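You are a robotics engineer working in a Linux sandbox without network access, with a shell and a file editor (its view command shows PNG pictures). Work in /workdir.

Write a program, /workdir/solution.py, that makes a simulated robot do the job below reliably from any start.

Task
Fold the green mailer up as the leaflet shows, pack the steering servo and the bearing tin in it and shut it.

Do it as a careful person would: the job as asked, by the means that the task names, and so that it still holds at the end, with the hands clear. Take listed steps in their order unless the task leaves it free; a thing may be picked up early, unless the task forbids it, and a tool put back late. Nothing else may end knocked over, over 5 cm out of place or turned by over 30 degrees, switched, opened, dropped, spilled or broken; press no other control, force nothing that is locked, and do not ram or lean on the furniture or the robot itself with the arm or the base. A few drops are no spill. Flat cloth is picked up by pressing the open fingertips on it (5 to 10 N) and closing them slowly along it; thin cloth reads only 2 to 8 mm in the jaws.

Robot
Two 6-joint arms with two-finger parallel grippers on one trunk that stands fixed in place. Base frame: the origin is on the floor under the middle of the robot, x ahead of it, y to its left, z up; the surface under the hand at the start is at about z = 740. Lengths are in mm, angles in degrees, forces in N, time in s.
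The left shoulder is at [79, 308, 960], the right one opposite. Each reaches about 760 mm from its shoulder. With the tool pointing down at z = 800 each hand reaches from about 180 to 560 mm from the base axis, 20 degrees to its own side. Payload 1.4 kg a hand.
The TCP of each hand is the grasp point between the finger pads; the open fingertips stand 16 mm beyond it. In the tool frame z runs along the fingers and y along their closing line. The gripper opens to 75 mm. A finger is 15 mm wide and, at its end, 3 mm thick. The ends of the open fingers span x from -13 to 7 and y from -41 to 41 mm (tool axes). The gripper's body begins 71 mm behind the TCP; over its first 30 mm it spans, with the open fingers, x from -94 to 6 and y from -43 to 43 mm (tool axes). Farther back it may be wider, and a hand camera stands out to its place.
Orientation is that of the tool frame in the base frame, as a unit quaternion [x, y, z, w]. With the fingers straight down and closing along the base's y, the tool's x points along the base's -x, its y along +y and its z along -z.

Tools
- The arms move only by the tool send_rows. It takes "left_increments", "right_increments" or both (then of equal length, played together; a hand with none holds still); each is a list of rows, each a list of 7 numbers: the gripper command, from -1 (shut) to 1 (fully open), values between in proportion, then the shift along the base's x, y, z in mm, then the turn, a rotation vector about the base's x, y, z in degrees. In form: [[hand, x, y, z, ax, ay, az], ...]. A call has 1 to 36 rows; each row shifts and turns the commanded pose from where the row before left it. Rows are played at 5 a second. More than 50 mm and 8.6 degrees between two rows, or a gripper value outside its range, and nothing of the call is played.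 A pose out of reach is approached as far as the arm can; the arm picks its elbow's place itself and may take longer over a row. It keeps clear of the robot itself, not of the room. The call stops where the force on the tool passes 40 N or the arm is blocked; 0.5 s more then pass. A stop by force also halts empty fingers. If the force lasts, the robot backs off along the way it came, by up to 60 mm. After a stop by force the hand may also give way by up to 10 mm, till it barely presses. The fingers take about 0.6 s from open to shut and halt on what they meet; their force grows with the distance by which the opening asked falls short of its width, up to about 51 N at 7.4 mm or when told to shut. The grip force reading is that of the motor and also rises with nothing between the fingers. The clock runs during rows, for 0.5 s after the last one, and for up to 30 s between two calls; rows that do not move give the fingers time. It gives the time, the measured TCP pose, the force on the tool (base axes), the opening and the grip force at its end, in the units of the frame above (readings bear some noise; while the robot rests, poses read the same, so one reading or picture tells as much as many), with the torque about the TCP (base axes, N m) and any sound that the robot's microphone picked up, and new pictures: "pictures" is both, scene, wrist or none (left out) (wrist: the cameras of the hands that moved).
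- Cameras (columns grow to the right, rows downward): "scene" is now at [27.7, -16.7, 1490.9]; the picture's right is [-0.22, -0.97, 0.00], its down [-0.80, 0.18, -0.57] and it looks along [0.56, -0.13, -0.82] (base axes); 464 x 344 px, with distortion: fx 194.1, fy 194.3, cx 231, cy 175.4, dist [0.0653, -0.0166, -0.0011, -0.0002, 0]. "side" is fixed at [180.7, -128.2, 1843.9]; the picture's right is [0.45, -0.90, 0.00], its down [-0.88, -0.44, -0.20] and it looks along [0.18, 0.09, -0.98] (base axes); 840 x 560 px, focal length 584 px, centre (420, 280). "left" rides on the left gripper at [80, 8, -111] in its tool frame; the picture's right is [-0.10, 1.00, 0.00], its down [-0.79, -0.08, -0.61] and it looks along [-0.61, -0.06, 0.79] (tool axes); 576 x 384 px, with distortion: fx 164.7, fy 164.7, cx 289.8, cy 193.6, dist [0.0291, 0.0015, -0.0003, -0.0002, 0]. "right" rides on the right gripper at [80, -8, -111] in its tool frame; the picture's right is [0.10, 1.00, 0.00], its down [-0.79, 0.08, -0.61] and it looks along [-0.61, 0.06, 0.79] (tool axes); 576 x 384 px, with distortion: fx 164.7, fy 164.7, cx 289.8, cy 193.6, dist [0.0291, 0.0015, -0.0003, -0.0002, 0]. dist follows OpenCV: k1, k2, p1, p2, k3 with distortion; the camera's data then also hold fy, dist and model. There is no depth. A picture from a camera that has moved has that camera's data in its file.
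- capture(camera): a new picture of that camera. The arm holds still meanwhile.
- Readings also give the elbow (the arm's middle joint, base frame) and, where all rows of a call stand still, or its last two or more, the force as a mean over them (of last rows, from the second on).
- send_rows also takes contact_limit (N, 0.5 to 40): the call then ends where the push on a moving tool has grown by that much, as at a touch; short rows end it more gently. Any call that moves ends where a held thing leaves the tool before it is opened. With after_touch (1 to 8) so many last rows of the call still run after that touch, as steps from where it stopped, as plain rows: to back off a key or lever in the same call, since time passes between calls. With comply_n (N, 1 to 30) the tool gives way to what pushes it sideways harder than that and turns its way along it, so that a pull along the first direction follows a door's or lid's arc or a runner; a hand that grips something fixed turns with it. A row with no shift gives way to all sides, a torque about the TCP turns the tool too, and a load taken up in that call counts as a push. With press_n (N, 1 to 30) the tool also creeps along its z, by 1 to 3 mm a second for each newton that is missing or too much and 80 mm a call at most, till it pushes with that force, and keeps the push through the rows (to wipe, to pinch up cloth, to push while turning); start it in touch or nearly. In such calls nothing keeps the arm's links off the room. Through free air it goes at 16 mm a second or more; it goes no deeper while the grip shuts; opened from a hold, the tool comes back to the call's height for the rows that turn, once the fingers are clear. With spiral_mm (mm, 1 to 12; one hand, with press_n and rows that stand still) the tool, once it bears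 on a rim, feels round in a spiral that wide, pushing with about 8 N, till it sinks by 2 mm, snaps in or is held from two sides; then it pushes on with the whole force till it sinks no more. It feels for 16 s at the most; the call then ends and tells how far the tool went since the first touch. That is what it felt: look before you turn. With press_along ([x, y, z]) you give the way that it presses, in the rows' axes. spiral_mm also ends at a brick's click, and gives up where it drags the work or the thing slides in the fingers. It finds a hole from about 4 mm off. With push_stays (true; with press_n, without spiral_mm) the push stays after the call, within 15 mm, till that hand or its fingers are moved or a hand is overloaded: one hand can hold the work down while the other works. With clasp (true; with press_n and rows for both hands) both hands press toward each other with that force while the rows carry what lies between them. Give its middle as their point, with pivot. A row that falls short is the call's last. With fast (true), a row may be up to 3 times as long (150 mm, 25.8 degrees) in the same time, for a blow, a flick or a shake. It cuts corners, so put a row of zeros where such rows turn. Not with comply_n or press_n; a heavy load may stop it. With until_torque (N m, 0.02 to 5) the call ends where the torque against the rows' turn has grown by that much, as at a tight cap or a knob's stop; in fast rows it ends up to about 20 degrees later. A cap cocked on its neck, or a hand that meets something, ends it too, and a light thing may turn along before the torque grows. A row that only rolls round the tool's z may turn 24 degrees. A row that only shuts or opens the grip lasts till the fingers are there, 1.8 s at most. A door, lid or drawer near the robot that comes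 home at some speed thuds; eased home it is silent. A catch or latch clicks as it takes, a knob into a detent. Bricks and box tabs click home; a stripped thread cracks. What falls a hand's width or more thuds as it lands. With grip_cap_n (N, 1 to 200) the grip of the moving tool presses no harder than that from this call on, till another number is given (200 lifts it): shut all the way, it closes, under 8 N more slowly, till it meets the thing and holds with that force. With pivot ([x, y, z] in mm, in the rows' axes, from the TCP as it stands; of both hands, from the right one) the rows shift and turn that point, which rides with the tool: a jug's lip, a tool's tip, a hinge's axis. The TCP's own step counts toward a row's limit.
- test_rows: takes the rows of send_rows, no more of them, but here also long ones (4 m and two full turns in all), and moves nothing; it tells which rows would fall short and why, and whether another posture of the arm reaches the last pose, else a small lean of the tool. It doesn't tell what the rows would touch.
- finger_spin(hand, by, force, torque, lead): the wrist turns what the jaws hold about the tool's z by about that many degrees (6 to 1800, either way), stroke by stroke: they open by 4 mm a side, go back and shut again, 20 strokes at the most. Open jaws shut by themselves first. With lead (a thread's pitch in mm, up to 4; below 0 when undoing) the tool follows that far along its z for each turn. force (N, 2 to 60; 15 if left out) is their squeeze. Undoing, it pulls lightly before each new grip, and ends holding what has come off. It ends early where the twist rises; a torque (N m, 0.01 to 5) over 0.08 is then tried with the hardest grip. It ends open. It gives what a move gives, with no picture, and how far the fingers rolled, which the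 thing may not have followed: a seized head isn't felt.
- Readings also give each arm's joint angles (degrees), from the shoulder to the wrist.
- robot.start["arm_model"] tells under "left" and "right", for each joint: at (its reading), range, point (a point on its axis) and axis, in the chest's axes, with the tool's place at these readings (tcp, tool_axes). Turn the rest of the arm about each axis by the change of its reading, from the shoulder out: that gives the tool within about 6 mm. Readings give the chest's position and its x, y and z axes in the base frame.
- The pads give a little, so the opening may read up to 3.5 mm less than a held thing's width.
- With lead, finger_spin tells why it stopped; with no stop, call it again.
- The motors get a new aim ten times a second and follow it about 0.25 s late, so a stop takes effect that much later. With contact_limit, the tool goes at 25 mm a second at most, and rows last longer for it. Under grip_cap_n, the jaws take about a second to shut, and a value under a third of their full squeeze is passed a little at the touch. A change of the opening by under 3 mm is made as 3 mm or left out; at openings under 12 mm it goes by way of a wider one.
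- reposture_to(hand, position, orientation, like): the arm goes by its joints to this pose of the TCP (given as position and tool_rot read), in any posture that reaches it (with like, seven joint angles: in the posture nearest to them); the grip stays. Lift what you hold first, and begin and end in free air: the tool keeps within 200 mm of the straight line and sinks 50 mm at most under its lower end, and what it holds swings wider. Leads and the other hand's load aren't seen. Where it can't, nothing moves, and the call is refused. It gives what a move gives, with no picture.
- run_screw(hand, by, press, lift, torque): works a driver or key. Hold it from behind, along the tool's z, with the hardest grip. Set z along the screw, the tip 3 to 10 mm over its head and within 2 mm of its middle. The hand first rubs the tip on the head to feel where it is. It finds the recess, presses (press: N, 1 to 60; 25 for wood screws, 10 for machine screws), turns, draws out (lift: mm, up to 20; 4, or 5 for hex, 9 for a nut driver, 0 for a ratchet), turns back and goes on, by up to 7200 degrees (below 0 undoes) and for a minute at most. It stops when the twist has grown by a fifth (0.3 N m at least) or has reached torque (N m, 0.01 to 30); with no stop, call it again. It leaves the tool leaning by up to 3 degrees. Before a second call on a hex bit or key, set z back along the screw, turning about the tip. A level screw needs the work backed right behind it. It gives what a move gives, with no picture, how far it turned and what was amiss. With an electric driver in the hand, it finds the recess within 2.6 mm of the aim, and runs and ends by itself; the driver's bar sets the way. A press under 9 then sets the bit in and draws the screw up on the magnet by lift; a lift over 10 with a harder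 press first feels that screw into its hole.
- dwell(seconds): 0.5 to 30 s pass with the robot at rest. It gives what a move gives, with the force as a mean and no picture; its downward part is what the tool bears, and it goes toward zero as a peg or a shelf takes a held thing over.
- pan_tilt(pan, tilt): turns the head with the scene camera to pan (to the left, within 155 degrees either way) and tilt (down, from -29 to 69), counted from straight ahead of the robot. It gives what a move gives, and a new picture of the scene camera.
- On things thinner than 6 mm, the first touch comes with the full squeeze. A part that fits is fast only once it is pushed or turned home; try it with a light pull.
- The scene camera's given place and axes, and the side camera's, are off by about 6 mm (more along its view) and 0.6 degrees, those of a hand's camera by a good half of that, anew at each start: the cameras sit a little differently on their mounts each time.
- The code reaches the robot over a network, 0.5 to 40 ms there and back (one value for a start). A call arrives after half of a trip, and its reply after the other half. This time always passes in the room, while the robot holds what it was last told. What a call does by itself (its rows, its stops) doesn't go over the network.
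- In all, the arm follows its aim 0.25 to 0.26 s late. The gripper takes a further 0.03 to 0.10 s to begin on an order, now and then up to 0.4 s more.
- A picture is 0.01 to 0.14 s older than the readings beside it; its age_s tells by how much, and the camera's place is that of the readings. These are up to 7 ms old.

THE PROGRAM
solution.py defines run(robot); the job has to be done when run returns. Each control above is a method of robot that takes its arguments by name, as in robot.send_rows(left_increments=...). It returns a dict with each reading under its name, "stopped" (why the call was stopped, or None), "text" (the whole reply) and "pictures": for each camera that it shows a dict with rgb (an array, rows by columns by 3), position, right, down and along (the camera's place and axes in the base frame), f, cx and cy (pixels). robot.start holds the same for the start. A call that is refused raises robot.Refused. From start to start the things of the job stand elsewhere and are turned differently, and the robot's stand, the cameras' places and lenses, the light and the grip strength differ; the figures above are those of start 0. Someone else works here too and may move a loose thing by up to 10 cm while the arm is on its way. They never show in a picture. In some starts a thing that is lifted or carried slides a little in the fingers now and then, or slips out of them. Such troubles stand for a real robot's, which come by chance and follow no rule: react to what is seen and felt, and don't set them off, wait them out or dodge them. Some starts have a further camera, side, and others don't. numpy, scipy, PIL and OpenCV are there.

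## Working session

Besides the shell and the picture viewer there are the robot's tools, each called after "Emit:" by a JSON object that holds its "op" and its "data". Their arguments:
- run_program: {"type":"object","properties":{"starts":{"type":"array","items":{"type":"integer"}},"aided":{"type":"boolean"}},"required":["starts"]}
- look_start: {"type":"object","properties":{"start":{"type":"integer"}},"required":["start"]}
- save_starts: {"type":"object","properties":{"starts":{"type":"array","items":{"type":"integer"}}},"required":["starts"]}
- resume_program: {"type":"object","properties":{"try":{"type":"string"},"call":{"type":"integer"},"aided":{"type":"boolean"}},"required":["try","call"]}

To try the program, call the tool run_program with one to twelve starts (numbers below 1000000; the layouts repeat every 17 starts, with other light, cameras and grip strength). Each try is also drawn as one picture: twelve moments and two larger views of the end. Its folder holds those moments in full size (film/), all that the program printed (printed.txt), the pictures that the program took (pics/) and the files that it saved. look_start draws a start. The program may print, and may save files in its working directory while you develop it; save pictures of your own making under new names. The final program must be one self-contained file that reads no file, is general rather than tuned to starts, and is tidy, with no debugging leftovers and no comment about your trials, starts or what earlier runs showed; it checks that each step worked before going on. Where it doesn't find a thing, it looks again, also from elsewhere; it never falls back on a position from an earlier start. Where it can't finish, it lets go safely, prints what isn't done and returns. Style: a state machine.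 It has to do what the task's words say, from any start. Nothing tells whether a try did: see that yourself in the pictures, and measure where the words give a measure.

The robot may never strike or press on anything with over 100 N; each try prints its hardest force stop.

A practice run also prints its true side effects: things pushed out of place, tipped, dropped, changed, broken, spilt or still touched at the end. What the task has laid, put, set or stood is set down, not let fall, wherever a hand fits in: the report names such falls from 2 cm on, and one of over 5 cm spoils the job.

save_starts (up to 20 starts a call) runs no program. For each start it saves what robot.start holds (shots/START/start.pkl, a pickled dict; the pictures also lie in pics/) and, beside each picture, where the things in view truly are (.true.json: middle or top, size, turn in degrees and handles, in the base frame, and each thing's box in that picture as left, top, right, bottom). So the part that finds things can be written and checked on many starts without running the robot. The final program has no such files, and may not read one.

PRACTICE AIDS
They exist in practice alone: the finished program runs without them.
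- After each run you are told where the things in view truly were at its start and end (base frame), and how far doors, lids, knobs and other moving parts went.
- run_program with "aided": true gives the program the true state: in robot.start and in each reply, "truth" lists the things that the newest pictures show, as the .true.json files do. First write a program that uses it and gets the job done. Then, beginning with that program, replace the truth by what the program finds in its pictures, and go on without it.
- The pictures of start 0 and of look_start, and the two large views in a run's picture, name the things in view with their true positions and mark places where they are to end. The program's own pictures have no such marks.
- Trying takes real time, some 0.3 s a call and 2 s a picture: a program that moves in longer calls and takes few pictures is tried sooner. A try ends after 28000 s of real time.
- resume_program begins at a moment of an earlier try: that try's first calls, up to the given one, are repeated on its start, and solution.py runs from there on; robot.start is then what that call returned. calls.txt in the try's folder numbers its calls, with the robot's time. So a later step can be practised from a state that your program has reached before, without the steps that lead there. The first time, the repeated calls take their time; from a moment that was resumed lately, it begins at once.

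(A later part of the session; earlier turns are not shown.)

```bash
cd /workdir && ls -la . dev src tmp runs && wc -l dev/*.py src/*.py
```

```text
.:
total 52
drwxr-xr-x  9 agent agent 4096 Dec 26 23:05 .
drwxr-xr-x 22 root  root  4096 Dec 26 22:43 ..
drwxr-xr-x  2 agent agent 4096 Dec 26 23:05 dev
drwxr-xr-x  2 agent agent 4096 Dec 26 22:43 pics
drwxr-xr-x 12 agent agent 4096 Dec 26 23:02 runs
drwxr-xr-x 19 agent agent 4096 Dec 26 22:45 shots
-rw-r--r--  1 agent agent 8520 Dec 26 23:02 solution.py
drwxr-xr-x  2 agent agent 4096 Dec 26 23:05 src
drwxr-xr-x  3 agent agent 4096 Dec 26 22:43 start0
drwxr-xr-x  2 agent agent 4096 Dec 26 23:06 tmp

dev:
total 56
drwxr-xr-x 2 agent agent 4096 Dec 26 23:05 .
drwxr-xr-x 9 agent agent 4096 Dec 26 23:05 ..
-rw-r--r-- 1 agent agent  666 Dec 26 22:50 cam.py
-rw-r--r-- 1 agent agent 1093 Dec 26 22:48 e1.py
-rw-r--r-- 1 agent agent  837 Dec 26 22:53 e2.py
-rw-r--r-- 1 agent agent  728 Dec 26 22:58 e3.py
-rw-r--r-- 1 agent agent 1163 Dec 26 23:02 e4.py
-rw-r--r-- 1 agent agent 5433 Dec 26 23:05 fit0.py
-rw-r--r-- 1 agent agent 2849 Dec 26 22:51 kin.py
-rw-r--r-- 1 agent agent 4499 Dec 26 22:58 lib0.py
-rw-r--r-- 1 agent agent  657 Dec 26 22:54 mk.py
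-rw-r--r-- 1 agent agent 1204 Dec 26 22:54 sheet.py

runs:
total 48
drwxr-xr-x 12 agent agent 4096 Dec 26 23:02 .
drwxr-xr-x  9 agent agent 4096 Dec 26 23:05 ..
drwxr-xr-x  4 agent agent 4096 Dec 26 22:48 002_start12
drwxr-xr-x  4 agent agent 4096 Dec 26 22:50 003_start12
drwxr-xr-x  4 agent agent 4096 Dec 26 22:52 004_start15
drwxr-xr-x  4 agent agent 4096 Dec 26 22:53 005_start15
drwxr-xr-x  4 agent agent 4096 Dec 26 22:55 006_start15
drwxr-xr-x  4 agent agent 4096 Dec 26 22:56 007_start15
drwxr-xr-x  4 agent agent 4096 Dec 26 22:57 008_start15
drwxr-xr-x  4 agent agent 4096 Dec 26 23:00 009_start15
drwxr-xr-x  4 agent agent 4096 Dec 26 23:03 010_start15
drwxr-xr-x  4 agent agent 4096 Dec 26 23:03 010_start4

src:
total 16
drwxr-xr-x 2 agent agent 4096 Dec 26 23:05 .
drwxr-xr-x 9 agent agent 4096 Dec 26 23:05 ..
-rw-r--r-- 1 agent agent  979 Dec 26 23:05 a_base.py
-rw-r--r-- 1 agent agent 3995 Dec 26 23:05 b_card.py

tmp:
total 7032
drwxr-xr-x 2 agent agent    4096 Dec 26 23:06 .
drwxr-xr-x 9 agent agent    4096 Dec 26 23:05 ..
-rw-r--r-- 1 agent agent 1028095 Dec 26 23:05 a.png
-rw-r--r-- 1 agent agent 1016031 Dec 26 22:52 b.png
-rw-r--r-- 1 agent agent 1587013 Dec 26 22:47 blank.png
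-rw-r--r-- 1 agent agent  308796 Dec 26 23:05 cal.pkl
-rw-r--r-- 1 agent agent    2286 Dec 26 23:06 err.py
-rw-r--r-- 1 agent agent  971094 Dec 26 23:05 half.png
-rw-r--r-- 1 agent agent    1276 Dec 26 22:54 id.py
-rw-r--r-- 1 agent agent    1174 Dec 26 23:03 shape.py
-rw-r--r-- 1 agent agent     234 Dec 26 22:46 z.py
-rw-r--r-- 1 agent agent  932820 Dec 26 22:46 z1.png
-rw-r--r-- 1 agent agent 1317590 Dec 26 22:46 z2.png
   12 dev/cam.py
   21 dev/e1.py
   15 dev/e2.py
   12 dev/e3.py
   24 dev/e4.py
   80 dev/fit0.py
   27 dev/kin.py
   82 dev/lib0.py
   12 dev/mk.py
   24 dev/sheet.py
   45 src/a_base.py
  100 src/b_card.py
  454 total
```

```bash
cd /workdir && cat src/a_base.py src/b_card.py dev/kin.py dev/lib0.py dev/mk.py
```

```text
import cv2
import numpy as np
from scipy.optimize import least_squares
from scipy.spatial.transform import Rotation

HANDS = ("left", "right")
EX, EY, EZ = np.eye(3)


def vec(*values):
    return np.array(values, float)


def unit(v):
    return np.asarray(v, float) / np.linalg.norm(v)


def skew(v):
    return np.array([[0, -v[2], v[1]], [v[2], 0, -v[0]], [-v[1], v[0], 0]])


def turn(axis, degrees):
    k, a = skew(unit(axis)), np.radians(degrees)
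    return np.eye(3) + np.sin(a) * k + (1 - np.cos(a)) * k @ k


def from_rotvec(degrees):
    return Rotation.from_rotvec(np.radians(degrees)).as_matrix()


def to_rotvec(matrix):
    return np.degrees(Rotation.from_matrix(matrix).as_rotvec())


def wrap(degrees):
    return (degrees + 180) % 360 - 180


def frame(z, x):
    """Tool axes with the fingers along z and the camera's side toward x."""
    z = unit(z)
    x = unit(np.asarray(x, float) - z * np.dot(x, z))
    return np.column_stack([x, np.cross(z, x), z])


# ------------------------------------------------------------------ the mailer
# Its own frame: x along the base to the right, y toward the lid, z up from the table.

CARD = 3.0


def mirrored(half):
    return half + [(-x, y) for x, y in reversed(half)]


def build_panels():
    """name: (parent, point on the crease, crease axis, outline in the flat blank)"""
    corner = [(52.5 + 22 * np.cos(a), 248.5 + 22 * np.sin(a)) for a in np.radians([0, 22, 45, 68, 90])]
    notch = [(10.5, -113), (9.1, -107.8), (5.2, -103.9)]
    panels = {
        "base": (None, (0, 0), EX, mirrored([(90.7, -54), (90.7, 54)])),
        "front": ("base", (0, -54), -EX, mirrored([(0.1, -102.5)] + notch[::-1] + [(87.4, -113), (87.4, -54)])),
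        "back": ("base", (0, 54), EX, mirrored([(87.4, 54), (87.4, 113)])),
        "lid": ("back", (0, 113), EX, mirrored([(79.2, 113), (79.2, 217.5)])),
        "tuck": ("lid", (0, 217.5), EX, mirrored([(74.5, 217.5)] + corner)),
    }
    ear = [(87.4, 57), (133, 57), (137, 61), (137, 96), (112, 110), (87.4, 111)]
    wing = [(79.2, 116), (90, 118), (102, 125.5), (115, 139), (129, 160), (129, 193), (79.2, 210.5)]
    for s, side in ((1, "R"), (-1, "L")):
        parts = {
            "outer": ("base", 90.7, [(90.7, -54.5), (149.9, -54.5), (149.9, 54.5), (90.7, 54.5)]),
            "top": ("outer" + side, 149.9, [(149.9, -51), (156.6, -51), (156.6, 51), (149.9, 51)]),
            "inner": ("top" + side, 156.6, [(156.6, -51), (214, -48), (214, 48), (156.6, 51)]),
            "front_ear": ("front", 87.4, [(x, -y) for x, y in reversed(ear)]),
            "back_ear": ("back", 87.4, ear),
            "wing": ("lid", 79.2, wing),
        }
        for name, (parent, x, outline) in parts.items():
            panels[name + side] = (parent, (s * x, 0), -s * EY, [(s * a, b) for a, b in outline[::s]])
    return panels


PANELS = build_panels()
NAMES = list(PANELS)
CREASES = NAMES[1:]


def lineage(name):
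    return [] if name == "base" else lineage(PANELS[name][0]) + [name]


def sample_outline(outline, pitch):
    """Points along an outline and the direction of the edge at each."""
    points, tangents = [], []
    for a, b in zip(outline, outline[1:] + outline[:1]):
        a, b = vec(*a, 0), vec(*b, 0)
        n = max(1, round(np.linalg.norm(b - a) / pitch))
        points += [a + (b - a) * (i + 0.5) / n for i in range(n)]
        tangents += [unit(b - a)] * n
    return np.array(points), np.array(tangents)


def fine_outline(outline):
    points = []
    for a, b in zip(outline, outline[1:] + outline[:1]):
        n = int(np.hypot(b[0] - a[0], b[1] - a[1]) // 25) + 1
        points += list(np.linspace(vec(*a, 0), vec(*b, 0), n, endpoint=False))
    return np.array(points)


EDGES = {name: sample_outline(panel[3], 4.0) for name, panel in PANELS.items()}
OUTLINES = {name: fine_outline(panel[3]) for name, panel in PANELS.items()}


class Mailer:
    """Where the mailer lies and how far each crease is folded."""

    def __init__(self, origin, yaw, angles=None):
        self.origin, self.yaw = np.array(origin, float), float(yaw)
        self.angles = dict(angles or dict.fromkeys(CREASES, 0.0))

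    def copy(self, **angles):
        return Mailer(self.origin, self.yaw, {**self.angles, **angles})

    @property
    def axes(self):
        return turn(EZ, self.yaw)

    def to_world(self, point):
        return np.asarray(point, float) @ self.axes.T + self.origin

    def to_own(self, point):
        return (np.asarray(point, float) - self.origin) @ self.axes

    def placements(self):
        """For each panel the rotation and shift that take the flat blank to the world."""
        placed = {"base": (self.axes, self.origin)}
        for name in CREASES:
            parent, point, axis, _ = PANELS[name]
            rot, shift = placed[parent]
            fold, pivot = turn(axis, self.angles[name]), vec(*point, CARD / 2)
            placed[name] = (rot @ fold, shift + rot @ (pivot - fold @ pivot))
        return placed


import numpy as np,pickle
from scipy.spatial.transform import Rotation as Rot
AM={'left': {'at': [-22.15, 25.06, 0.0, 81.93, 72.44, 90.66, -21.46], 'range': [[-148.0, 173.0], [-88.0, 118.0], [0.0, 0.0], [2.0, 175.0], [-88.0, 88.0], [2.0, 178.0], [-118.0, 118.0]], 'point': [[60.0, 300.0, -40.9], [78.5, 307.5, 0.0], [78.5, 307.5, 0.0], [182.1, 349.7, 239.2], [415.4, 444.6, 225.0], [452.6, 459.8, 151.4], [416.2, 445.4, 115.7]], 'axis': [[0.0, 0.0, -1.0], [-0.377, 0.9262, 0.0], [0.0, 0.0, 0.0], [-0.377, 0.9262, 0.0], [-0.377, 0.9262, 0.0], [0.9262, 0.377, 0.01], [-0.0049, -0.0144, 0.9999]], 'slides': [False, False, False, False, False, False, False], 'tcp': [372.9, 446.8, -15.5], 'tool_axes': [[-0.9999, -0.012, -0.0051], [-0.0121, 0.9998, 0.0143], [0.0049, 0.0144, -0.9999]]}, 'right': {'at': [-46.49, 4.09, 0.0, 101.68, 74.18, 90.27, -45.82], 'range': [[-148.0, 173.0], [-88.0, 118.0], [0.0, 0.0], [2.0, 175.0], [-88.0, 88.0], [2.0, 178.0], [-118.0, 118.0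]], 'point': [[60.0, -300.0, -40.9], [73.8, -314.5, 0.0], [73.8, -314.5, 0.0], [86.7, -328.1, 263.3], [260.3, -510.9, 254.5], [287.5, -539.7, 180.5], [260.2, -511.1, 145.2]], 'axis': [[0.0, 0.0, 1.0], [0.7252, 0.6885, 0.0], [0.0, 0.0, 0.0], [0.7252, 0.6885, 0.0], [0.7252, 0.6885, 0.0], [-0.6885, 0.7252, -0.0008], [-0.0029, -0.0039, -1.0]], 'slides': [False, False, False, False, False, False, False], 'tcp': [215.9, -511.1, 14.3], 'tool_axes': [[-0.9999, 0.0116, 0.0028], [0.0116, 0.9999, -0.0039], [-0.0029, -0.0039, -1.0]]}}
IDX=[0,1,3,4,5,6]
def rod(a,t):
    K=np.array([[0,-a[2],a[1]],[a[2],0,-a[0]],[-a[1],a[0],0]]); return np.eye(3)+np.sin(t)*K+(1-np.cos(t))*K@K
class Arm:
    def __init__(s,h,am=AM):
        m=am[h]; s.at=np.array(m['at'])[IDX]; s.rng=np.array(m['range'])[IDX]
        s.pt=np.array(m['point'])[IDX]+[0,0,960]; s.ax=np.array(m['axis'])[IDX]; s.ax/=np.linalg.norm(s.ax,axis=1)[:,None]
        s.tcp=np.array(m['tcp'])+[0,0,960]; s.R=Rot.from_matrix(np.array(m['tool_axes']).T).as_matrix()
    def fk(s,q,full=False):
        R=np.eye(3); t=np.zeros(3); P=[];A=[]
        for i in range(6):
            P.append(R@s.pt[i]+t); A.append(R@s.ax[i])
            Ri=rod(s.ax[i],np.radians(q[i]-s.at[i])); t=R@(s.pt[i]-Ri@s.pt[i])+t; R=R@Ri
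        return (R@s.tcp+t,R@s.R,np.array(P),np.array(A)) if full else (R@s.tcp+t,R@s.R)
    def ik(s,p,R,q=None):
        q=np.array([20,35,85,55,90,0.] if q is None else q,float)
        for it in range(100):
            p0,R0,P,A=s.fk(q,True)
            e=np.r_[p-p0,200*Rot.from_matrix(R@R0.T).as_rotvec()]
            if np.abs(e).max()<.02: break
            J=np.vstack([np.cross(A,p0-P).T,200*A.T])
            d=np.degrees(np.linalg.solve(J.T@J+25*np.eye(6),J.T@e)); q=q+d*min(1,15/np.abs(d).max())
        return q,np.abs(e).max(),np.minimum(q-s.rng[:,0],s.rng[:,1]-q).min()
ARM={h:Arm(h) for h in('left','right')}
import numpy as np, pickle, time
from scipy.spatial.transform import Rotation as Rot
np.set_printoptions(precision=1,suppress=True,linewidth=160)
def V(*a): return np.array(a,float)
def unit(v): v=np.asarray(v,float); return v/np.linalg.norm(v)
def frame(z,x):
    z=unit(z); x=np.asarray(x,float); x=unit(x-z*(x@z)); return np.column_stack([x,np.cross(z,x),z])
def rz(d): return Rot.from_euler('z',d,degrees=True).as_matrix()
def rv(ax,d): return Rot.from_rotvec(unit(ax)*d,degrees=True).as_matrix()
DOWN=frame([0,0,-1],[-1,0,0])
class B:
    def __init__(s,robot):
        s.r=robot; s.last=robot.start; s.log=[]; s.truth={}
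        s.cmd={h:list(s.pose(h)) for h in('left','right')}
        s.g={h:s.last[h+'_gripper_width']/37.5-1 for h in('left','right')}
        s.n0=0
        if RES:
            s.cmd={h:[np.array(a) for a in v] for h,v in RES['cmd'].items()}; s.truth=RES['truth']; s.n0=RES['n']
            if RES['g']: s.g=RES['g']
        s.note(s.last,'start')
    def pose(s,h): return V(*s.last[h+'_position']),Rot.from_quat(s.last[h+'_tool_rot']).as_matrix()
    def note(s,r,tag):
        if 'left_position' in r: s.last=r
        t=r.get('truth')
        if t:
            for x in (t['things'] if isinstance(t,dict) else t): s.truth[x['name']]=x
        s.log.append(dict(n=s.n0+len(s.log),g=dict(s.g),tag=tag,cmd={h:[a.copy() for a in s.cmd[h]] for h in s.cmd},r=r))
    def show(s,h,tag=''):
        p,R=s.pose(h); e=Rot.from_matrix(R@s.cmd[h][1].T).as_rotvec(degrees=True)
        f=lambda v:'('+','.join('%.0f'%x for x in v)+')'
        if hasattr(s,'M'): Rm,c=s.M; print(f"{s.n0+len(s.log)-1} {tag} {h[0]} tip",f(Rm.T@(p+R@V(-3,0,16)-c)),'e',f(Rm.T@(p-s.cmd[h][0])),'F',f(Rm.T@s.last[h+'_wrist_force']),'w%.0f'%s.last[h+'_gripper_width'],s.last['stopped'] or '')
        else: print(f"{s.n0+len(s.log)-1} {tag} {h[0]}",f(p),'e',f(p-s.cmd[h][0]),f(e),'F',f(s.last[h+'_wrist_force']),'w%.0f'%s.last[h+'_gripper_width'],s.last['stopped'] or '')
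    def rows(s,h,path,step,turn):
        p,R=s.cmd[h]; out=[]; g=s.g[h]
        for w in path:
            p2=p if w[0] is None else V(*w[0]); R2=R if len(w)<2 or w[1] is None else w[1]
            if len(w)>2 and w[2] is not None: g=w[2]
            a=Rot.from_matrix(R2@R.T).as_rotvec(degrees=True)
            n=max(1,int(np.ceil(max(np.linalg.norm(p2-p)/step,np.linalg.norm(a)/turn)-1e-9)))
            if len(w)>3: n=w[3]
            q,e,m=ARM[h].ik(p2,R2,V(*s.last[h+'_joint angles'])[IDX])
            if e>.5 or m<1: print('!!! IK',h,p2,q,e,m)
            out+=[[float(g),*map(float,(p2-p)/n),*map(float,a/n)]]*n; p,R=p2,R2
        s.cmd[h]=[p,R]; s.g[h]=g
        return out
    def go(s,tag='',step=30,turn=8,left=None,right=None,**kw):
        rows={h:s.rows(h,w,step,turn) for h,w in(('left',left),('right',right)) if w}
        n=max(map(len,rows.values()))
        for h in rows: rows[h]+=[[s.g[h],0,0,0,0,0,0]]*(n-len(rows[h]))
        pic=kw.pop('pictures',None)
        for i in range(0,n,36):
            k=dict(kw)
            if pic and i+36>=n: k['pictures']=pic
            r=s.r.send_rows(**{h+'_increments':v[i:i+36] for h,v in rows.items()},**k)
            s.note(r,tag)
            bad=[l for l in r['text'].split('\n') if 'out of reach' in l]
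            if bad: print('!!!',bad)
            if r['stopped'] or bad: break
        if not getattr(s,"quiet",0):
            for h in rows: s.show(h,tag)
        return r
    def cap(s,*cams):
        for c in cams:
            r=s.r.capture(camera=c); s.note(r,'cap '+c)
        return r
    def angles(s):
        print('   ang',{''.join(w[:2] for w in n[13:].split()):t['now'] for n,t in s.truth.items() if 'now' in t and abs(t['now'])>.5},'M',*[s.truth['green mailer'][k] for k in('centre','yaw','tilt')])
    def save(s):
        pickle.dump(s.log,open('log.pkl','wb'))
    def mailer(s):
        m=s.truth['green mailer']; s.M=rz(m['yaw']),V(*m['centre'][:2],740)
    def T(s,p,R,g=None,tip=V(-3,0,16)):
        Rm,c=s.M; return (c+Rm@(V(*p)-R@tip),Rm@R,g)
    def servo(s,tag,n=2,**hands):
        s.go(tag,**{h:[w] for h,w in hands.items()})
        for i in range(n):
            k={}
            for h,w in hands.items():
                p,R=s.pose(h); k[h]=[(s.cmd[h][0]+.8*(w[0]-p),Rot.from_rotvec(.8*Rot.from_matrix(w[1]@R.T).as_rotvec()).as_matrix()@s.cmd[h][1],None,2)]
            s.quiet=True; s.go(tag,**k); s.quiet=False
    def rel(s,h,d,R=None,g=None,n=None):
        w=(s.cmd[h][0]+s.M[0]@V(*d),R,g); return w if n is None else w+(n,)
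"""mk.py exp.py [run call]: builds solution.py (with embedded resume state)"""
import sys,glob,pickle
pre='RES=None\n'
if len(sys.argv)>2:
    d=glob.glob('/workdir/runs/%03d_*'%int(sys.argv[2]))[0]; L=pickle.load(open(d+'/log.pkl','rb')); n=int(sys.argv[3])
    truth={}
    for i,l in enumerate(L):
        for x in l['r'].get('truth') or []: truth[x['name']]=x
        if l.get('n',i)==n: break
    pre='RES='+repr(dict(n=n,cmd={h:[a.tolist() for a in v] for h,v in l['cmd'].items()},truth=truth,g=l.get('g')))+'\n'
    print(d)
open('/workdir/solution.py','w').write(pre+''.join(open('/workdir/dev/'+f).read() for f in('kin.py','lib0.py',sys.argv[1])))
```

```bash
cd /workdir && cat dev/fit0.py tmp/err.py dev/cam.py dev/e2.py dev/e3.py dev/e4.py dev/sheet.py
```

```text
import sys,glob,pickle
exec(open('/workdir/src/a_base.py').read()); exec(open('/workdir/src/b_card.py').read())
np.set_printoptions(precision=2,suppress=True,linewidth=150)
class View:
    def __init__(s,p):
        s.position=np.array(p['position'],float)
        s.axes=Rotation.from_matrix(np.array([p['right'],p['down'],p['along']]).T).as_matrix()
        s.f=vec(p['f'],p.get('fy',p['f'])); s.c=vec(p['cx'],p['cy']); s.dist=np.array(p.get('dist',np.zeros(5)),float)
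        s.rgb=p['rgb']; im=cv2.GaussianBlur(p['rgb'].astype('f'),(0,0),.8); t=im.sum(-1)+25
        s.green=(im[...,1]-im[...,0])/t; s.warm=(im[...,0]-im[...,2])/t; s.red=p['rgb'][...,0].astype('f')
        s.size=vec(*p['rgb'].shape[1::-1])
    def project(s,P):
        X=(P-s.position)@s.axes; z=np.maximum(X[...,2],5); n=X[...,:2]/z[...,None]
        r2=np.minimum((n*n).sum(-1),6)[...,None]; k1,k2,p1,p2,_=s.dist
        n=n*(1+k1*r2+k2*r2*r2+2*(n@vec(p2,p1))[...,None])+r2*vec(p2,p1)
        return np.clip(n*s.f+s.c+OFF,-4000,4000)
    def at(s,img,uv): return cv2.remap(img,uv[...,0].astype('f'),uv[...,1].astype('f'),cv2.INTER_LINEAR,borderValue=0)
OFF=0.
def silhouette(m,v):
    pl=m.placements(); mask=np.zeros((int(v.size[1]*2),int(v.size[0]*2)),'u1'); out=[]
    for n,(R,t) in pl.items():
        a=v.project(OUTLINES[n]@R.T+t); b=v.project((OUTLINES[n]+CARD*EZ)@R.T+t)
        a,b=[np.round((x*2+.5)*8).astype('i') for x in(a,b)]
        for poly in [a,b]+list(np.stack([a,np.roll(a,1,0),np.roll(b,1,0),b],1)): cv2.fillPoly(mask,[poly],255,shift=3)
    for k,(n,(R,t)) in enumerate(pl.items()):
        P,T=EDGES[n]; P0=P@R.T+t; P1=P0+CARD*R[:,2]; T=T@R.T
        u0,u1=v.project(P0),v.project(P1); d=v.project(P0+T*.5)-u0; d/=np.linalg.norm(d,axis=1)[:,None]+1e-9
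        nr=d[:,::-1]*[1,-1]; nr*=np.sign(((v.project(P0+.5*np.cross(T,R[:,2]))-u0)*nr).sum(1))[:,None]
        top=((u1-u0)*nr).sum(1)>0; X=np.where(top[:,None],P1,P0); u=np.where(top[:,None],u1,u0)
        ok=(u>3).all(1)&(u<v.size-4).all(1)&((X-v.position)@v.axes[:,2]>20)
        ok&=(v.at(mask,(u[:,None]+nr[:,None]*vec(1.2,2.5,4)[:,None])*2+.5)<60).all(1)
        out.append((np.full(ok.sum(),k),X[ok],u[ok],nr[ok]))
    return [np.concatenate(a) for a in zip(*out)]
def find_edges(v,u,nr,reach):
    s=np.arange(-reach-3,reach+3.01,.5); uv=u[:,None]+nr[:,None]*s[:,None]
    g,w,r=[v.at(i,uv) for i in(v.green,v.warm,v.red)]
    ins=(g>.025); out=(g<.0)&(w>.05)
    c=np.arange(6,len(s)-6)
    ok=(ins[:,c-6]|ins[:,c-4])&out[:,c+4]&out[:,c+6]
    grad=r[:,c+1]-r[:,c-1]
    peak=ok&(grad>=np.roll(grad,1,1))&(grad>=np.roll(grad,-1,1))&(grad>.2*(r[:,c+5]-r[:,c-5]))&(r[:,c+5]>1.25*r[:,c-5])
    cost=np.where(peak,abs(s[c]),1e3); j=cost.argmin(1); i=np.arange(len(u)); found=cost[i,j]<1e3; j=c[j]
    win=r[i[:,None],j[:,None]+np.arange(-5,6)]
    lo,hi=win[:,:2].mean(1),win[:,-2:].mean(1)
    frac=np.clip((win[:,2:-2]-lo[:,None])/np.maximum(hi-lo,1)[:,None],0,1)
    return s[j]+1.75-.5*frac.sum(1),found
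def fit_cam(m,v,reaches=(28,20,14,10,6,4,3,3,3)):
    p0,R0=v.position.copy(),v.axes.copy(); x=np.zeros(7)
    for reach in reaches:
        k,X,u,nr=silhouette(m,v); d,ok=find_edges(v,u,nr,reach); X,u,nr,d=X[ok],u[ok],nr[ok],d[ok]
        g=np.stack([((v.project(X+e*.1)-u)*nr).sum(1)*10 for e in np.eye(3)],1)
        J=np.hstack([-g,-np.cross(X-v.position,g)*np.pi/180,np.ones((len(X),1))])
        P=np.diag(1/vec(10,10,10,4,4,4,.3)**2); dx=np.zeros(7); sg=max(.5,reach/6); d=d-x[6]
        for i in range(5):
            w=1/(1+((d-J@dx)/(sg*(3 if i==0 else 1)))**2)/sg**2/4
            H=J.T@(J*w[:,None])+P; dx=np.linalg.solve(H,J.T@(w*d)-P@x)
        x+=dx; v.position=p0+x[:3]; v.axes=from_rotvec(x[3:6])@R0
    return x,len(d),np.median(abs(d-J@dx)),np.sqrt(np.diag(np.linalg.inv(H))),H
if __name__=='__main__':
    acc=[];res={}
    S=4; xs,ys=np.meshgrid(np.arange(0,230*S)/S,np.arange(280*S,-120*S,-1)/S)
    num=0;den=0
    for run in('010_start4','010_start15'):
        L=pickle.load(open(f'/workdir/runs/{run}/log.pkl','rb')); t=[t for t in L[0]['r']['truth'] if t['name']=='green mailer'][0]
        m=Mailer([*t['centre'][:2],740],t['yaw'])
        for l in L:
            if l['tag']!='cal': continue
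            (h,p),=l['r']['pictures'].items(); v=View(p); x,n,e,sd,H=fit_cam(m,v)
            print(run[4:],h[0],x,n,'%.2f'%e,sd[:3].max().round(1)) if l['n']%3==0 else 0
            res.setdefault((run,h),[]).append(dict(r={k:a for k,a in l['r'].items() if k not in('pictures','truth')},cmd=l['cmd'],p={k:a for k,a in p.items() if k!='rgb'},pos=v.position,axes=v.axes,H=H,n=n,e=e,m=(m.origin,m.yaw)))
            if e<.4 and n>120:
              for s in(1,-1):
                P=m.to_world(np.stack([xs*s,ys,0*xs+3],-1)); uv=v.project(P); im=v.at(v.rgb,uv).astype('f')
                d=P-v.position; dist=np.linalg.norm(d,axis=-1); w=(150/dist)**4*(abs(d[...,2])/dist)**10
                good=((v.green>.04)|(v.warm>.06)).astype('u1'); good=cv2.erode(cv2.morphologyEx(good,cv2.MORPH_CLOSE,np.ones((5,5))),np.ones((7,7)))
                w=w*v.at(good,uv); num=num+im*w[...,None]; den=den+w
    pickle.dump(res,open('/workdir/tmp/cal.pkl','wb'))
    im=(num/(den[...,None]+1e-12)).clip(0,255).astype('u1')[...,::-1].copy(); cv2.imwrite('/workdir/tmp/half.png',im)
    for n in PANELS: cv2.polylines(im,[np.round((OUTLINES[n][:,:2]*[S,-S]+[0,280*S])*8).astype('i')],True,(0,0,255),1,cv2.LINE_AA,shift=3)
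    cv2.imwrite('/workdir/tmp/a.png',im)
import sys,pickle; sys.path.insert(0,'dev')
exec(open('/workdir/src/a_base.py').read())
from kin import ARM,IDX
np.set_printoptions(precision=2,suppress=True,linewidth=170)
res=pickle.load(open('tmp/cal.pkl','rb'))
def feats(h,d):
    r=d['r']; A=ARM[h]; q=np.array(r[h+'_joint angles'])[IDX]
    p0,R0,P,Ax=A.fk(q,True)
    p=np.array(r[h+'_position']); R=Rotation.from_quat(r[h+'_tool_rot']).as_matrix()
    qm=A.ik(p,R,q)[0]; qc=A.ik(*d['cmd'][h],q)[0]
    com=[(.5*(P[1]+P[2]),1.5,1),(.5*(P[2]+P[3]),1.,2),(.5*(P[3]+P[4]),.45,3),(.5*(P[4]+P[5]),.4,4),(p0+R0@vec(-40,0,-90),.7,5)]
    tau=np.array([sum(Ax[j]@np.cross(c-P[j],[0,0,-9.81*m])/1000 for c,m,k in com if k>=j) for j in range(6)])
    cp=np.array(d['p']['position']); cR=Rotation.from_matrix(np.array([d['p'][k] for k in('right','down','along')]).T).as_matrix()
    return dict(P=P,Ax=Ax,tau=tau,dq=qc-qm,cp=cp,cR=cR,q=q,R=R,p=p)
def model(x,f,mode):
    e=x[:6]+x[12:18]*f['tau']*('g' in mode)+x[18:24]*np.tanh(f['tau']*20)*('b' in mode)+x[24:30]*np.tanh(f['dq']*3)*('d' in mode)
    pos,R=f['cp']+f['R']@x[6:9],from_rotvec(f['R']@x[9:12])@f['cR']
    for j in range(5,-1,-1):
        T=turn(f['Ax'][j],e[j]); pos=f['P'][j]+T@(pos-f['P'][j]); R=T@R
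    pos=pos+x[30:33]; T=from_rotvec(x[33:36]); c=vec(400,0,740)
    return T@(pos-c)+c,T@R
for (run,h),D in res.items():
    D=[d for d in D if d['e']<.3 and d['n']>100]; F=[feats(h,d) for d in D]
    for mode in('','g','gb','gbd'):
        def rs(x,raw=False):
            o=[]
            for d,f in zip(D,F):
                pos,R=model(x,f,mode); e=np.r_[d['pos']-pos,to_rotvec(d['axes']@R.T)]
                if raw:
                    tip=f['cR'].T@(f['p']+f['R']@vec(0,0,16)-f['cp']); o.append(np.r_[d['pos']+d['axes']@tip-pos-R@tip,e[3:]]); continue
                C=np.linalg.inv(d['H'])[:6,:6]+np.diag(vec(.5,.5,.5,.1,.1,.1)**2)
                o.append(np.linalg.cholesky(np.linalg.inv(C)).T@e)
            return np.array(o) if raw else np.r_[np.concatenate(o),x/np.r_[[4]*6,[3]*3,[.5]*3,[1]*6,[1]*6,[1]*6,[1]*3,.05,.05,.3]]
        r=least_squares(rs,np.zeros(36),loss='soft_l1'); x=r.x
        print(run,h,len(D),mode.ljust(3),'tip/rot sd',rs(x,True).std(0))
    print('   off',x[:6],'cam',x[6:12],'\n   g',x[12:18],'b',x[18:24],'d',x[24:30],'base',x[30:])
import numpy as np,cv2
def proj(p,P):
    d=P-p['position']; X=np.stack([d@p['right'],d@p['down'],d@p['along']],-1)
    x,y=X[...,0]/X[...,2],X[...,1]/X[...,2]
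    if 'dist' in p:
        k1,k2,p1,p2,k3=p['dist']; r2=x*x+y*y; f=1+k1*r2+k2*r2*r2
        x,y=x*f+2*p1*x*y+p2*(r2+2*x*x),y*f+p1*(r2+2*y*y)+2*p2*x*y
    return x*p['f']+p['cx'],y*p.get('fy',p['f'])+p['cy']
def rays(p,uv):
    K=np.array([[p['f'],0,p['cx']],[0,p.get('fy',p['f']),p['cy']],[0,0,1.]])
    n=cv2.undistortPointsIter(np.array(uv,float).reshape(-1,1,2),K,np.array(p.get('dist',np.zeros(5)),float),None,None,(3,50,1e-6)).reshape(-1,2)
    return n[:,:1]*p['right']+n[:,1:]*p['down']+p['along']
def run(robot):
    b=B(robot); T=b.T
    try:
        b.mailer()
        RL=frame([.5,0.1,-.8],[0,-1,0]); RR=frame([-.7,0.0,-.7],[0,-1,0])
        lo=V(-3,39,16) if RR[2,1]<0 else V(-3,-39,16)
        b.go('up',left=[T((-40,0,120),RL,-1)],right=[T((240,0,120),RR,1,lo)])
        b.servo('dn',left=T((0,0,12),RL),right=T((235,0,10),RR,1,lo))
        b.go('press',left=[(None,None,None,5)],press_n=10,press_along=[0,0,-1],push_stays=True,pictures='wrist'); print(b.last['text'][-400:])
        b.go('press',right=[b.rel('right',(0,0,-22),n=4)],pictures='wrist'); b.angles()
        for i in range(4):
            b.go('slide',step=4,right=[b.rel('right',(-12,0,0))],pictures='wrist'); b.angles()
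        for i in range(5):
            b.go('lift',step=3,right=[b.rel('right',(-3,0,9))],pictures='wrist'); b.angles()
    finally: b.save()
def run(robot):
    b=B(robot); T=b.T
    try:
        b.mailer()
        RR=frame([-.7,0.0,-.7],[0,-1,0])
        lo=V(-3,39,16) if RR[2,1]<0 else V(-3,-39,16)
        for x,z,d in [(125,30,0),(125,30,0),(125,30,25),(125,30,25),(100,10,0),(100,10,25),(100,-10,0),(105,-25,0)]:
            b.go('push',step=10,right=[T((190,0,25),RR,1,lo),T((125,0,30),RR,1,lo),T((x,0,z),RR,1,lo)],pictures='wrist'); b.angles()
            if d: b.note(robot.dwell(seconds=d),'dwell'); b.cap('right'); b.angles()
            b.quiet=1;b.go('back',step=10,right=[T((125,0,40),RR,1,lo),T((215,0,30),RR,1,lo)],pictures='wrist'); b.angles();b.quiet=0
        b.note(robot.dwell(seconds=30),'dwell'); b.cap('right'); b.angles()
    finally: b.save()
def run(robot):
    b=B(robot); T=b.T
    rng=np.random.default_rng(int(robot.start['left_position'][0]))
    try:
        b.mailer(); b.quiet=1
        b.go('park',left=[([250,450,950],DOWN)],right=[([250,-450,950],DOWN)])
        for h,s in(('left',1),('right',-1)):
            n=0
            while n<22:
                z=unit([rng.uniform(-.1,.6),rng.uniform(-.7,.3)*s,-1]); a=rng.uniform(-40,100)*-s
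                R=frame(z,rz(a)@V(-1,0,0)); p=b.M[1]+V(rng.uniform(-90,40),rng.uniform(-40,170)*s,rng.uniform(60,170))
                q,e,m=ARM[h].ik(p,R)
                if e>.1 or m<10: continue
                b.go('cal',**{h:[(p,R,rng.choice([-1,1])),(None,None,None,2)]},pictures='wrist'); n+=1
            b.go('park',**{h:[([250,450*s,950],DOWN,1)]})
        b.cap('scene')
        c=robot.start['pictures']['side']['position']; print(c)
        if c[2]<1760:
          b.quiet=0
          for R in (frame([1,.3,0],[0,0,-1]),frame([1,.3,0],[0,-1,0])):
            p=V(480,-90,1300)
            b.go('shape',right=[(p,R,1),(None,None,None,2)]); b.cap('side','scene')
            b.go('shape',right=[(p,R,-1,4)]); b.cap('side')
    finally: b.save()
"""sheet.py run cam idx,idx.. [x0 y0 x1 y1 scale cols gamma]"""
import sys,glob,pickle,cv2,numpy as np
d=glob.glob('/workdir/runs/%03d_*'%int(sys.argv[1]))[0]
L=pickle.load(open(d+'/log.pkl','rb'))
a=sys.argv[4:]
L={l.get('n',i):l for i,l in enumerate(L)}
ims=[]
for it in sys.argv[3].split(','):
  rng=range(int(it.split('-')[0]),int(it.split('-')[-1])+1)
  for i in rng:
    for cam in sys.argv[2].split(','):
        p=L[i]['r'].get('pictures',{}).get(cam) if i in L else None
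        if p is None: continue
        im=p['rgb'][...,::-1]
        if a: x0,y0,x1,y1=map(int,a[:4]); im=im[y0:y1,x0:x1]
        s=float(a[4]) if len(a)>4 else 1
        g=float(a[6]) if len(a)>6 else .7
        im=cv2.resize((255*(im/255.)**g).astype('uint8'),None,fx=s,fy=s,interpolation=cv2.INTER_CUBIC if s>=1 else cv2.INTER_AREA)
        cv2.putText(im,f"{i} {cam[0]} {L[i]['tag']}",(4,16),0,.55,(0,0,255),2); ims.append(im)
n=int(a[5]) if len(a)>5 else 3
H=max(i.shape[0] for i in ims); W=max(i.shape[1] for i in ims)
ims=[np.pad(i,((0,H-i.shape[0]),(0,W-i.shape[1]),(0,0))) for i in ims]
ims+=[0*ims[0]]*(-len(ims)%n)
cv2.imwrite('/workdir/tmp/a.png',np.vstack([np.hstack(ims[i:i+n]) for i in range(0,len(ims),n)]))
```

View /workdir/start0/pics/000_side.png

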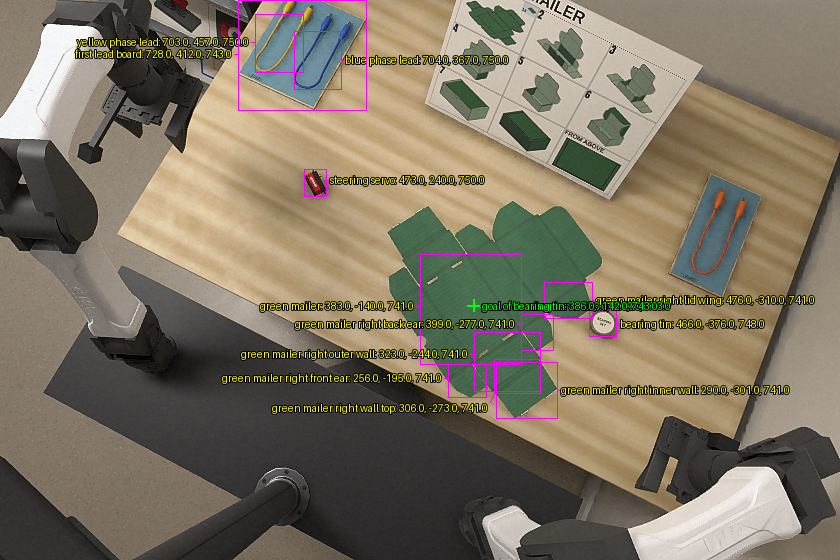

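```bash
cd /workdir && ls runs/009_start15 runs/009_start15/film runs/009_start15/pics | head -60; cat shots/0/pics/*scene*.true.json | head -120; ls shots/0/pics
```

```text
runs/009_start15:
calls.txt
film
film.png
log.pkl
pics
printed.txt
solution.py

runs/009_start15/film:
00_30s.png
01_37s.png
02_49s.png
03_55s.png
04_60s.png
05_66s.png
06_100s.png
07_125s.png
08_135s.png
09_164s.png
10_213s.png
11_213s.png

runs/009_start15/pics:
045_right.json
045_right.png
047_right.json
047_right.png
048_right.json
048_right.png
050_right.json
050_right.png
051_right.json
051_right.png
053_right.json
053_right.png
056_right.json
056_right.png
057_right.json
057_right.png
058_right.json
058_right.png
062_right.json
062_right.png
063_right.json
063_right.png
064_right.json
064_right.png
065_right.json
065_right.png
067_right.json
067_right.png
070_right.json
070_right.png
071_right.json
071_right.png
072_right.json
072_right.png
073_right.json
073_right.png
{"time_s": 0.0, "things": [{"name": "green mailer", "centre": [383.0, -140.0, 741.0], "size": [181.0, 108.0, 3.0], "yaw": -120.0, "tilt": 0, "foot_top_z": [740.0, 743.0], "box": [217, 190, 265, 224]}, {"name": "steering servo", "centre": [473.0, 240.0, 750.0], "size": [54.0, 32.0, 20.0], "yaw": -125.0, "tilt": 0, "foot_top_z": [740.0, 760.0], "box": [142, 200, 156, 210]}, {"name": "green mailer inside", "top": [386.0, -142.0, 743.0], "size": [137.0, 81.0], "yaw": -120.0}, {"name": "bearing tin", "centre": [466.0, -376.0, 748.0], "size": [47.0, 47.0, 16.0], "yaw": -86.0, "tilt": 0, "foot_top_z": [740.0, 756.0], "box": [281, 175, 292, 185]}, {"name": "green mailer right inner wall", "centre": [290.0, -301.0, 741.0], "handles": [[280.0, -319.0, 741.0]], "moves": "turns", "axis": [-0.87, 0.5, 0.0], "pivot": [305.0, -276.0, 741.0],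 "now": 0.0, "shut_open": [90.0, 0.0], "box": [276, 206, 294, 232]}, {"name": "green mailer right wall top", "centre": [306.0, -273.0, 741.0], "moves": "turns", "axis": [-0.87, 0.5, 0.0], "pivot": [308.0, -270.0, 741.0], "now": 0.0, "shut_open": [90.0, 0.0], "box": [274, 205, 280, 228]}, {"name": "green mailer right outer wall", "centre": [323.0, -244.0, 741.0], "moves": "turns", "axis": [-0.87, 0.5, 0.0], "pivot": [337.0, -219.0, 741.0], "now": -0.0, "shut_open": [90.0, 0.0], "box": [259, 201, 279, 229]}, {"name": "green mailer right back ear", "centre": [399.0, -277.0, 741.0], "handles": [[386.0, -291.0, 741.0]], "moves": "turns", "axis": [-0.87, 0.5, 0.0], "pivot": [412.0, -258.0, 741.0], "now": 0.0, "shut_open": [90.0, 0.0], "box": [264, 190, 277, 204]}, {"name": "yellow phase lead", "centre": [703.0, 457.0, 750.0], "corners": [[646.0, 476.0, 749.0], [647.0, 445.0, 749.0], [774.0, 435.0, 753.0], [774.0, 479.0, 753.0]], "top_z": 753.0, "box": [92, 158, 108, 183]}, {"name": "green mailer right front ear", "centre": [256.0, -195.0, 741.0], "handles": [[250.0, -213.0, 741.0]], "moves": "turns", "axis": [-0.87, 0.5, 0.0], "pivot": [266.0, -174.0, 741.0], "now": -0.0, "shut_open": [90.0, 0.0], "box": [255, 225, 270, 239]}, {"name": "blue phase lead", "centre": [704.0, 367.0, 750.0], "corners": [[648.0, 384.0, 749.0], [653.0, 348.0, 749.0], [774.0, 345.0, 753.0], [774.0, 389.0, 753.0]], "top_z": 753.0, "box": [114, 155, 127, 178]}, {"name": "green mailer right lid wing", "centre": [476.0, -310.0, 741.0], "handles": [[475.0, -333.0, 741.0]], "moves": "turns", "axis": [-0.87, 0.5, 0.0], "pivot": [485.0, -290.0, 741.0], "now": 0.0, "shut_open": [90.0, 0.0], "box": [265, 173, 279, 190]}, {"name": "first lead board", "centre": [728.0, 412.0, 743.0], "size": [180.0, 230.0, 7.0],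 "yaw": -90.0, "tilt": 0, "foot_top_z": [740.0, 747.0], "box": [86, 145, 134, 190]}]}000_left.json
000_left.png
000_left.true.json
000_right.json
000_right.png
000_right.true.json
000_scene.json
000_scene.png
000_scene.true.json
000_side.json
000_side.png
000_side.true.json
```

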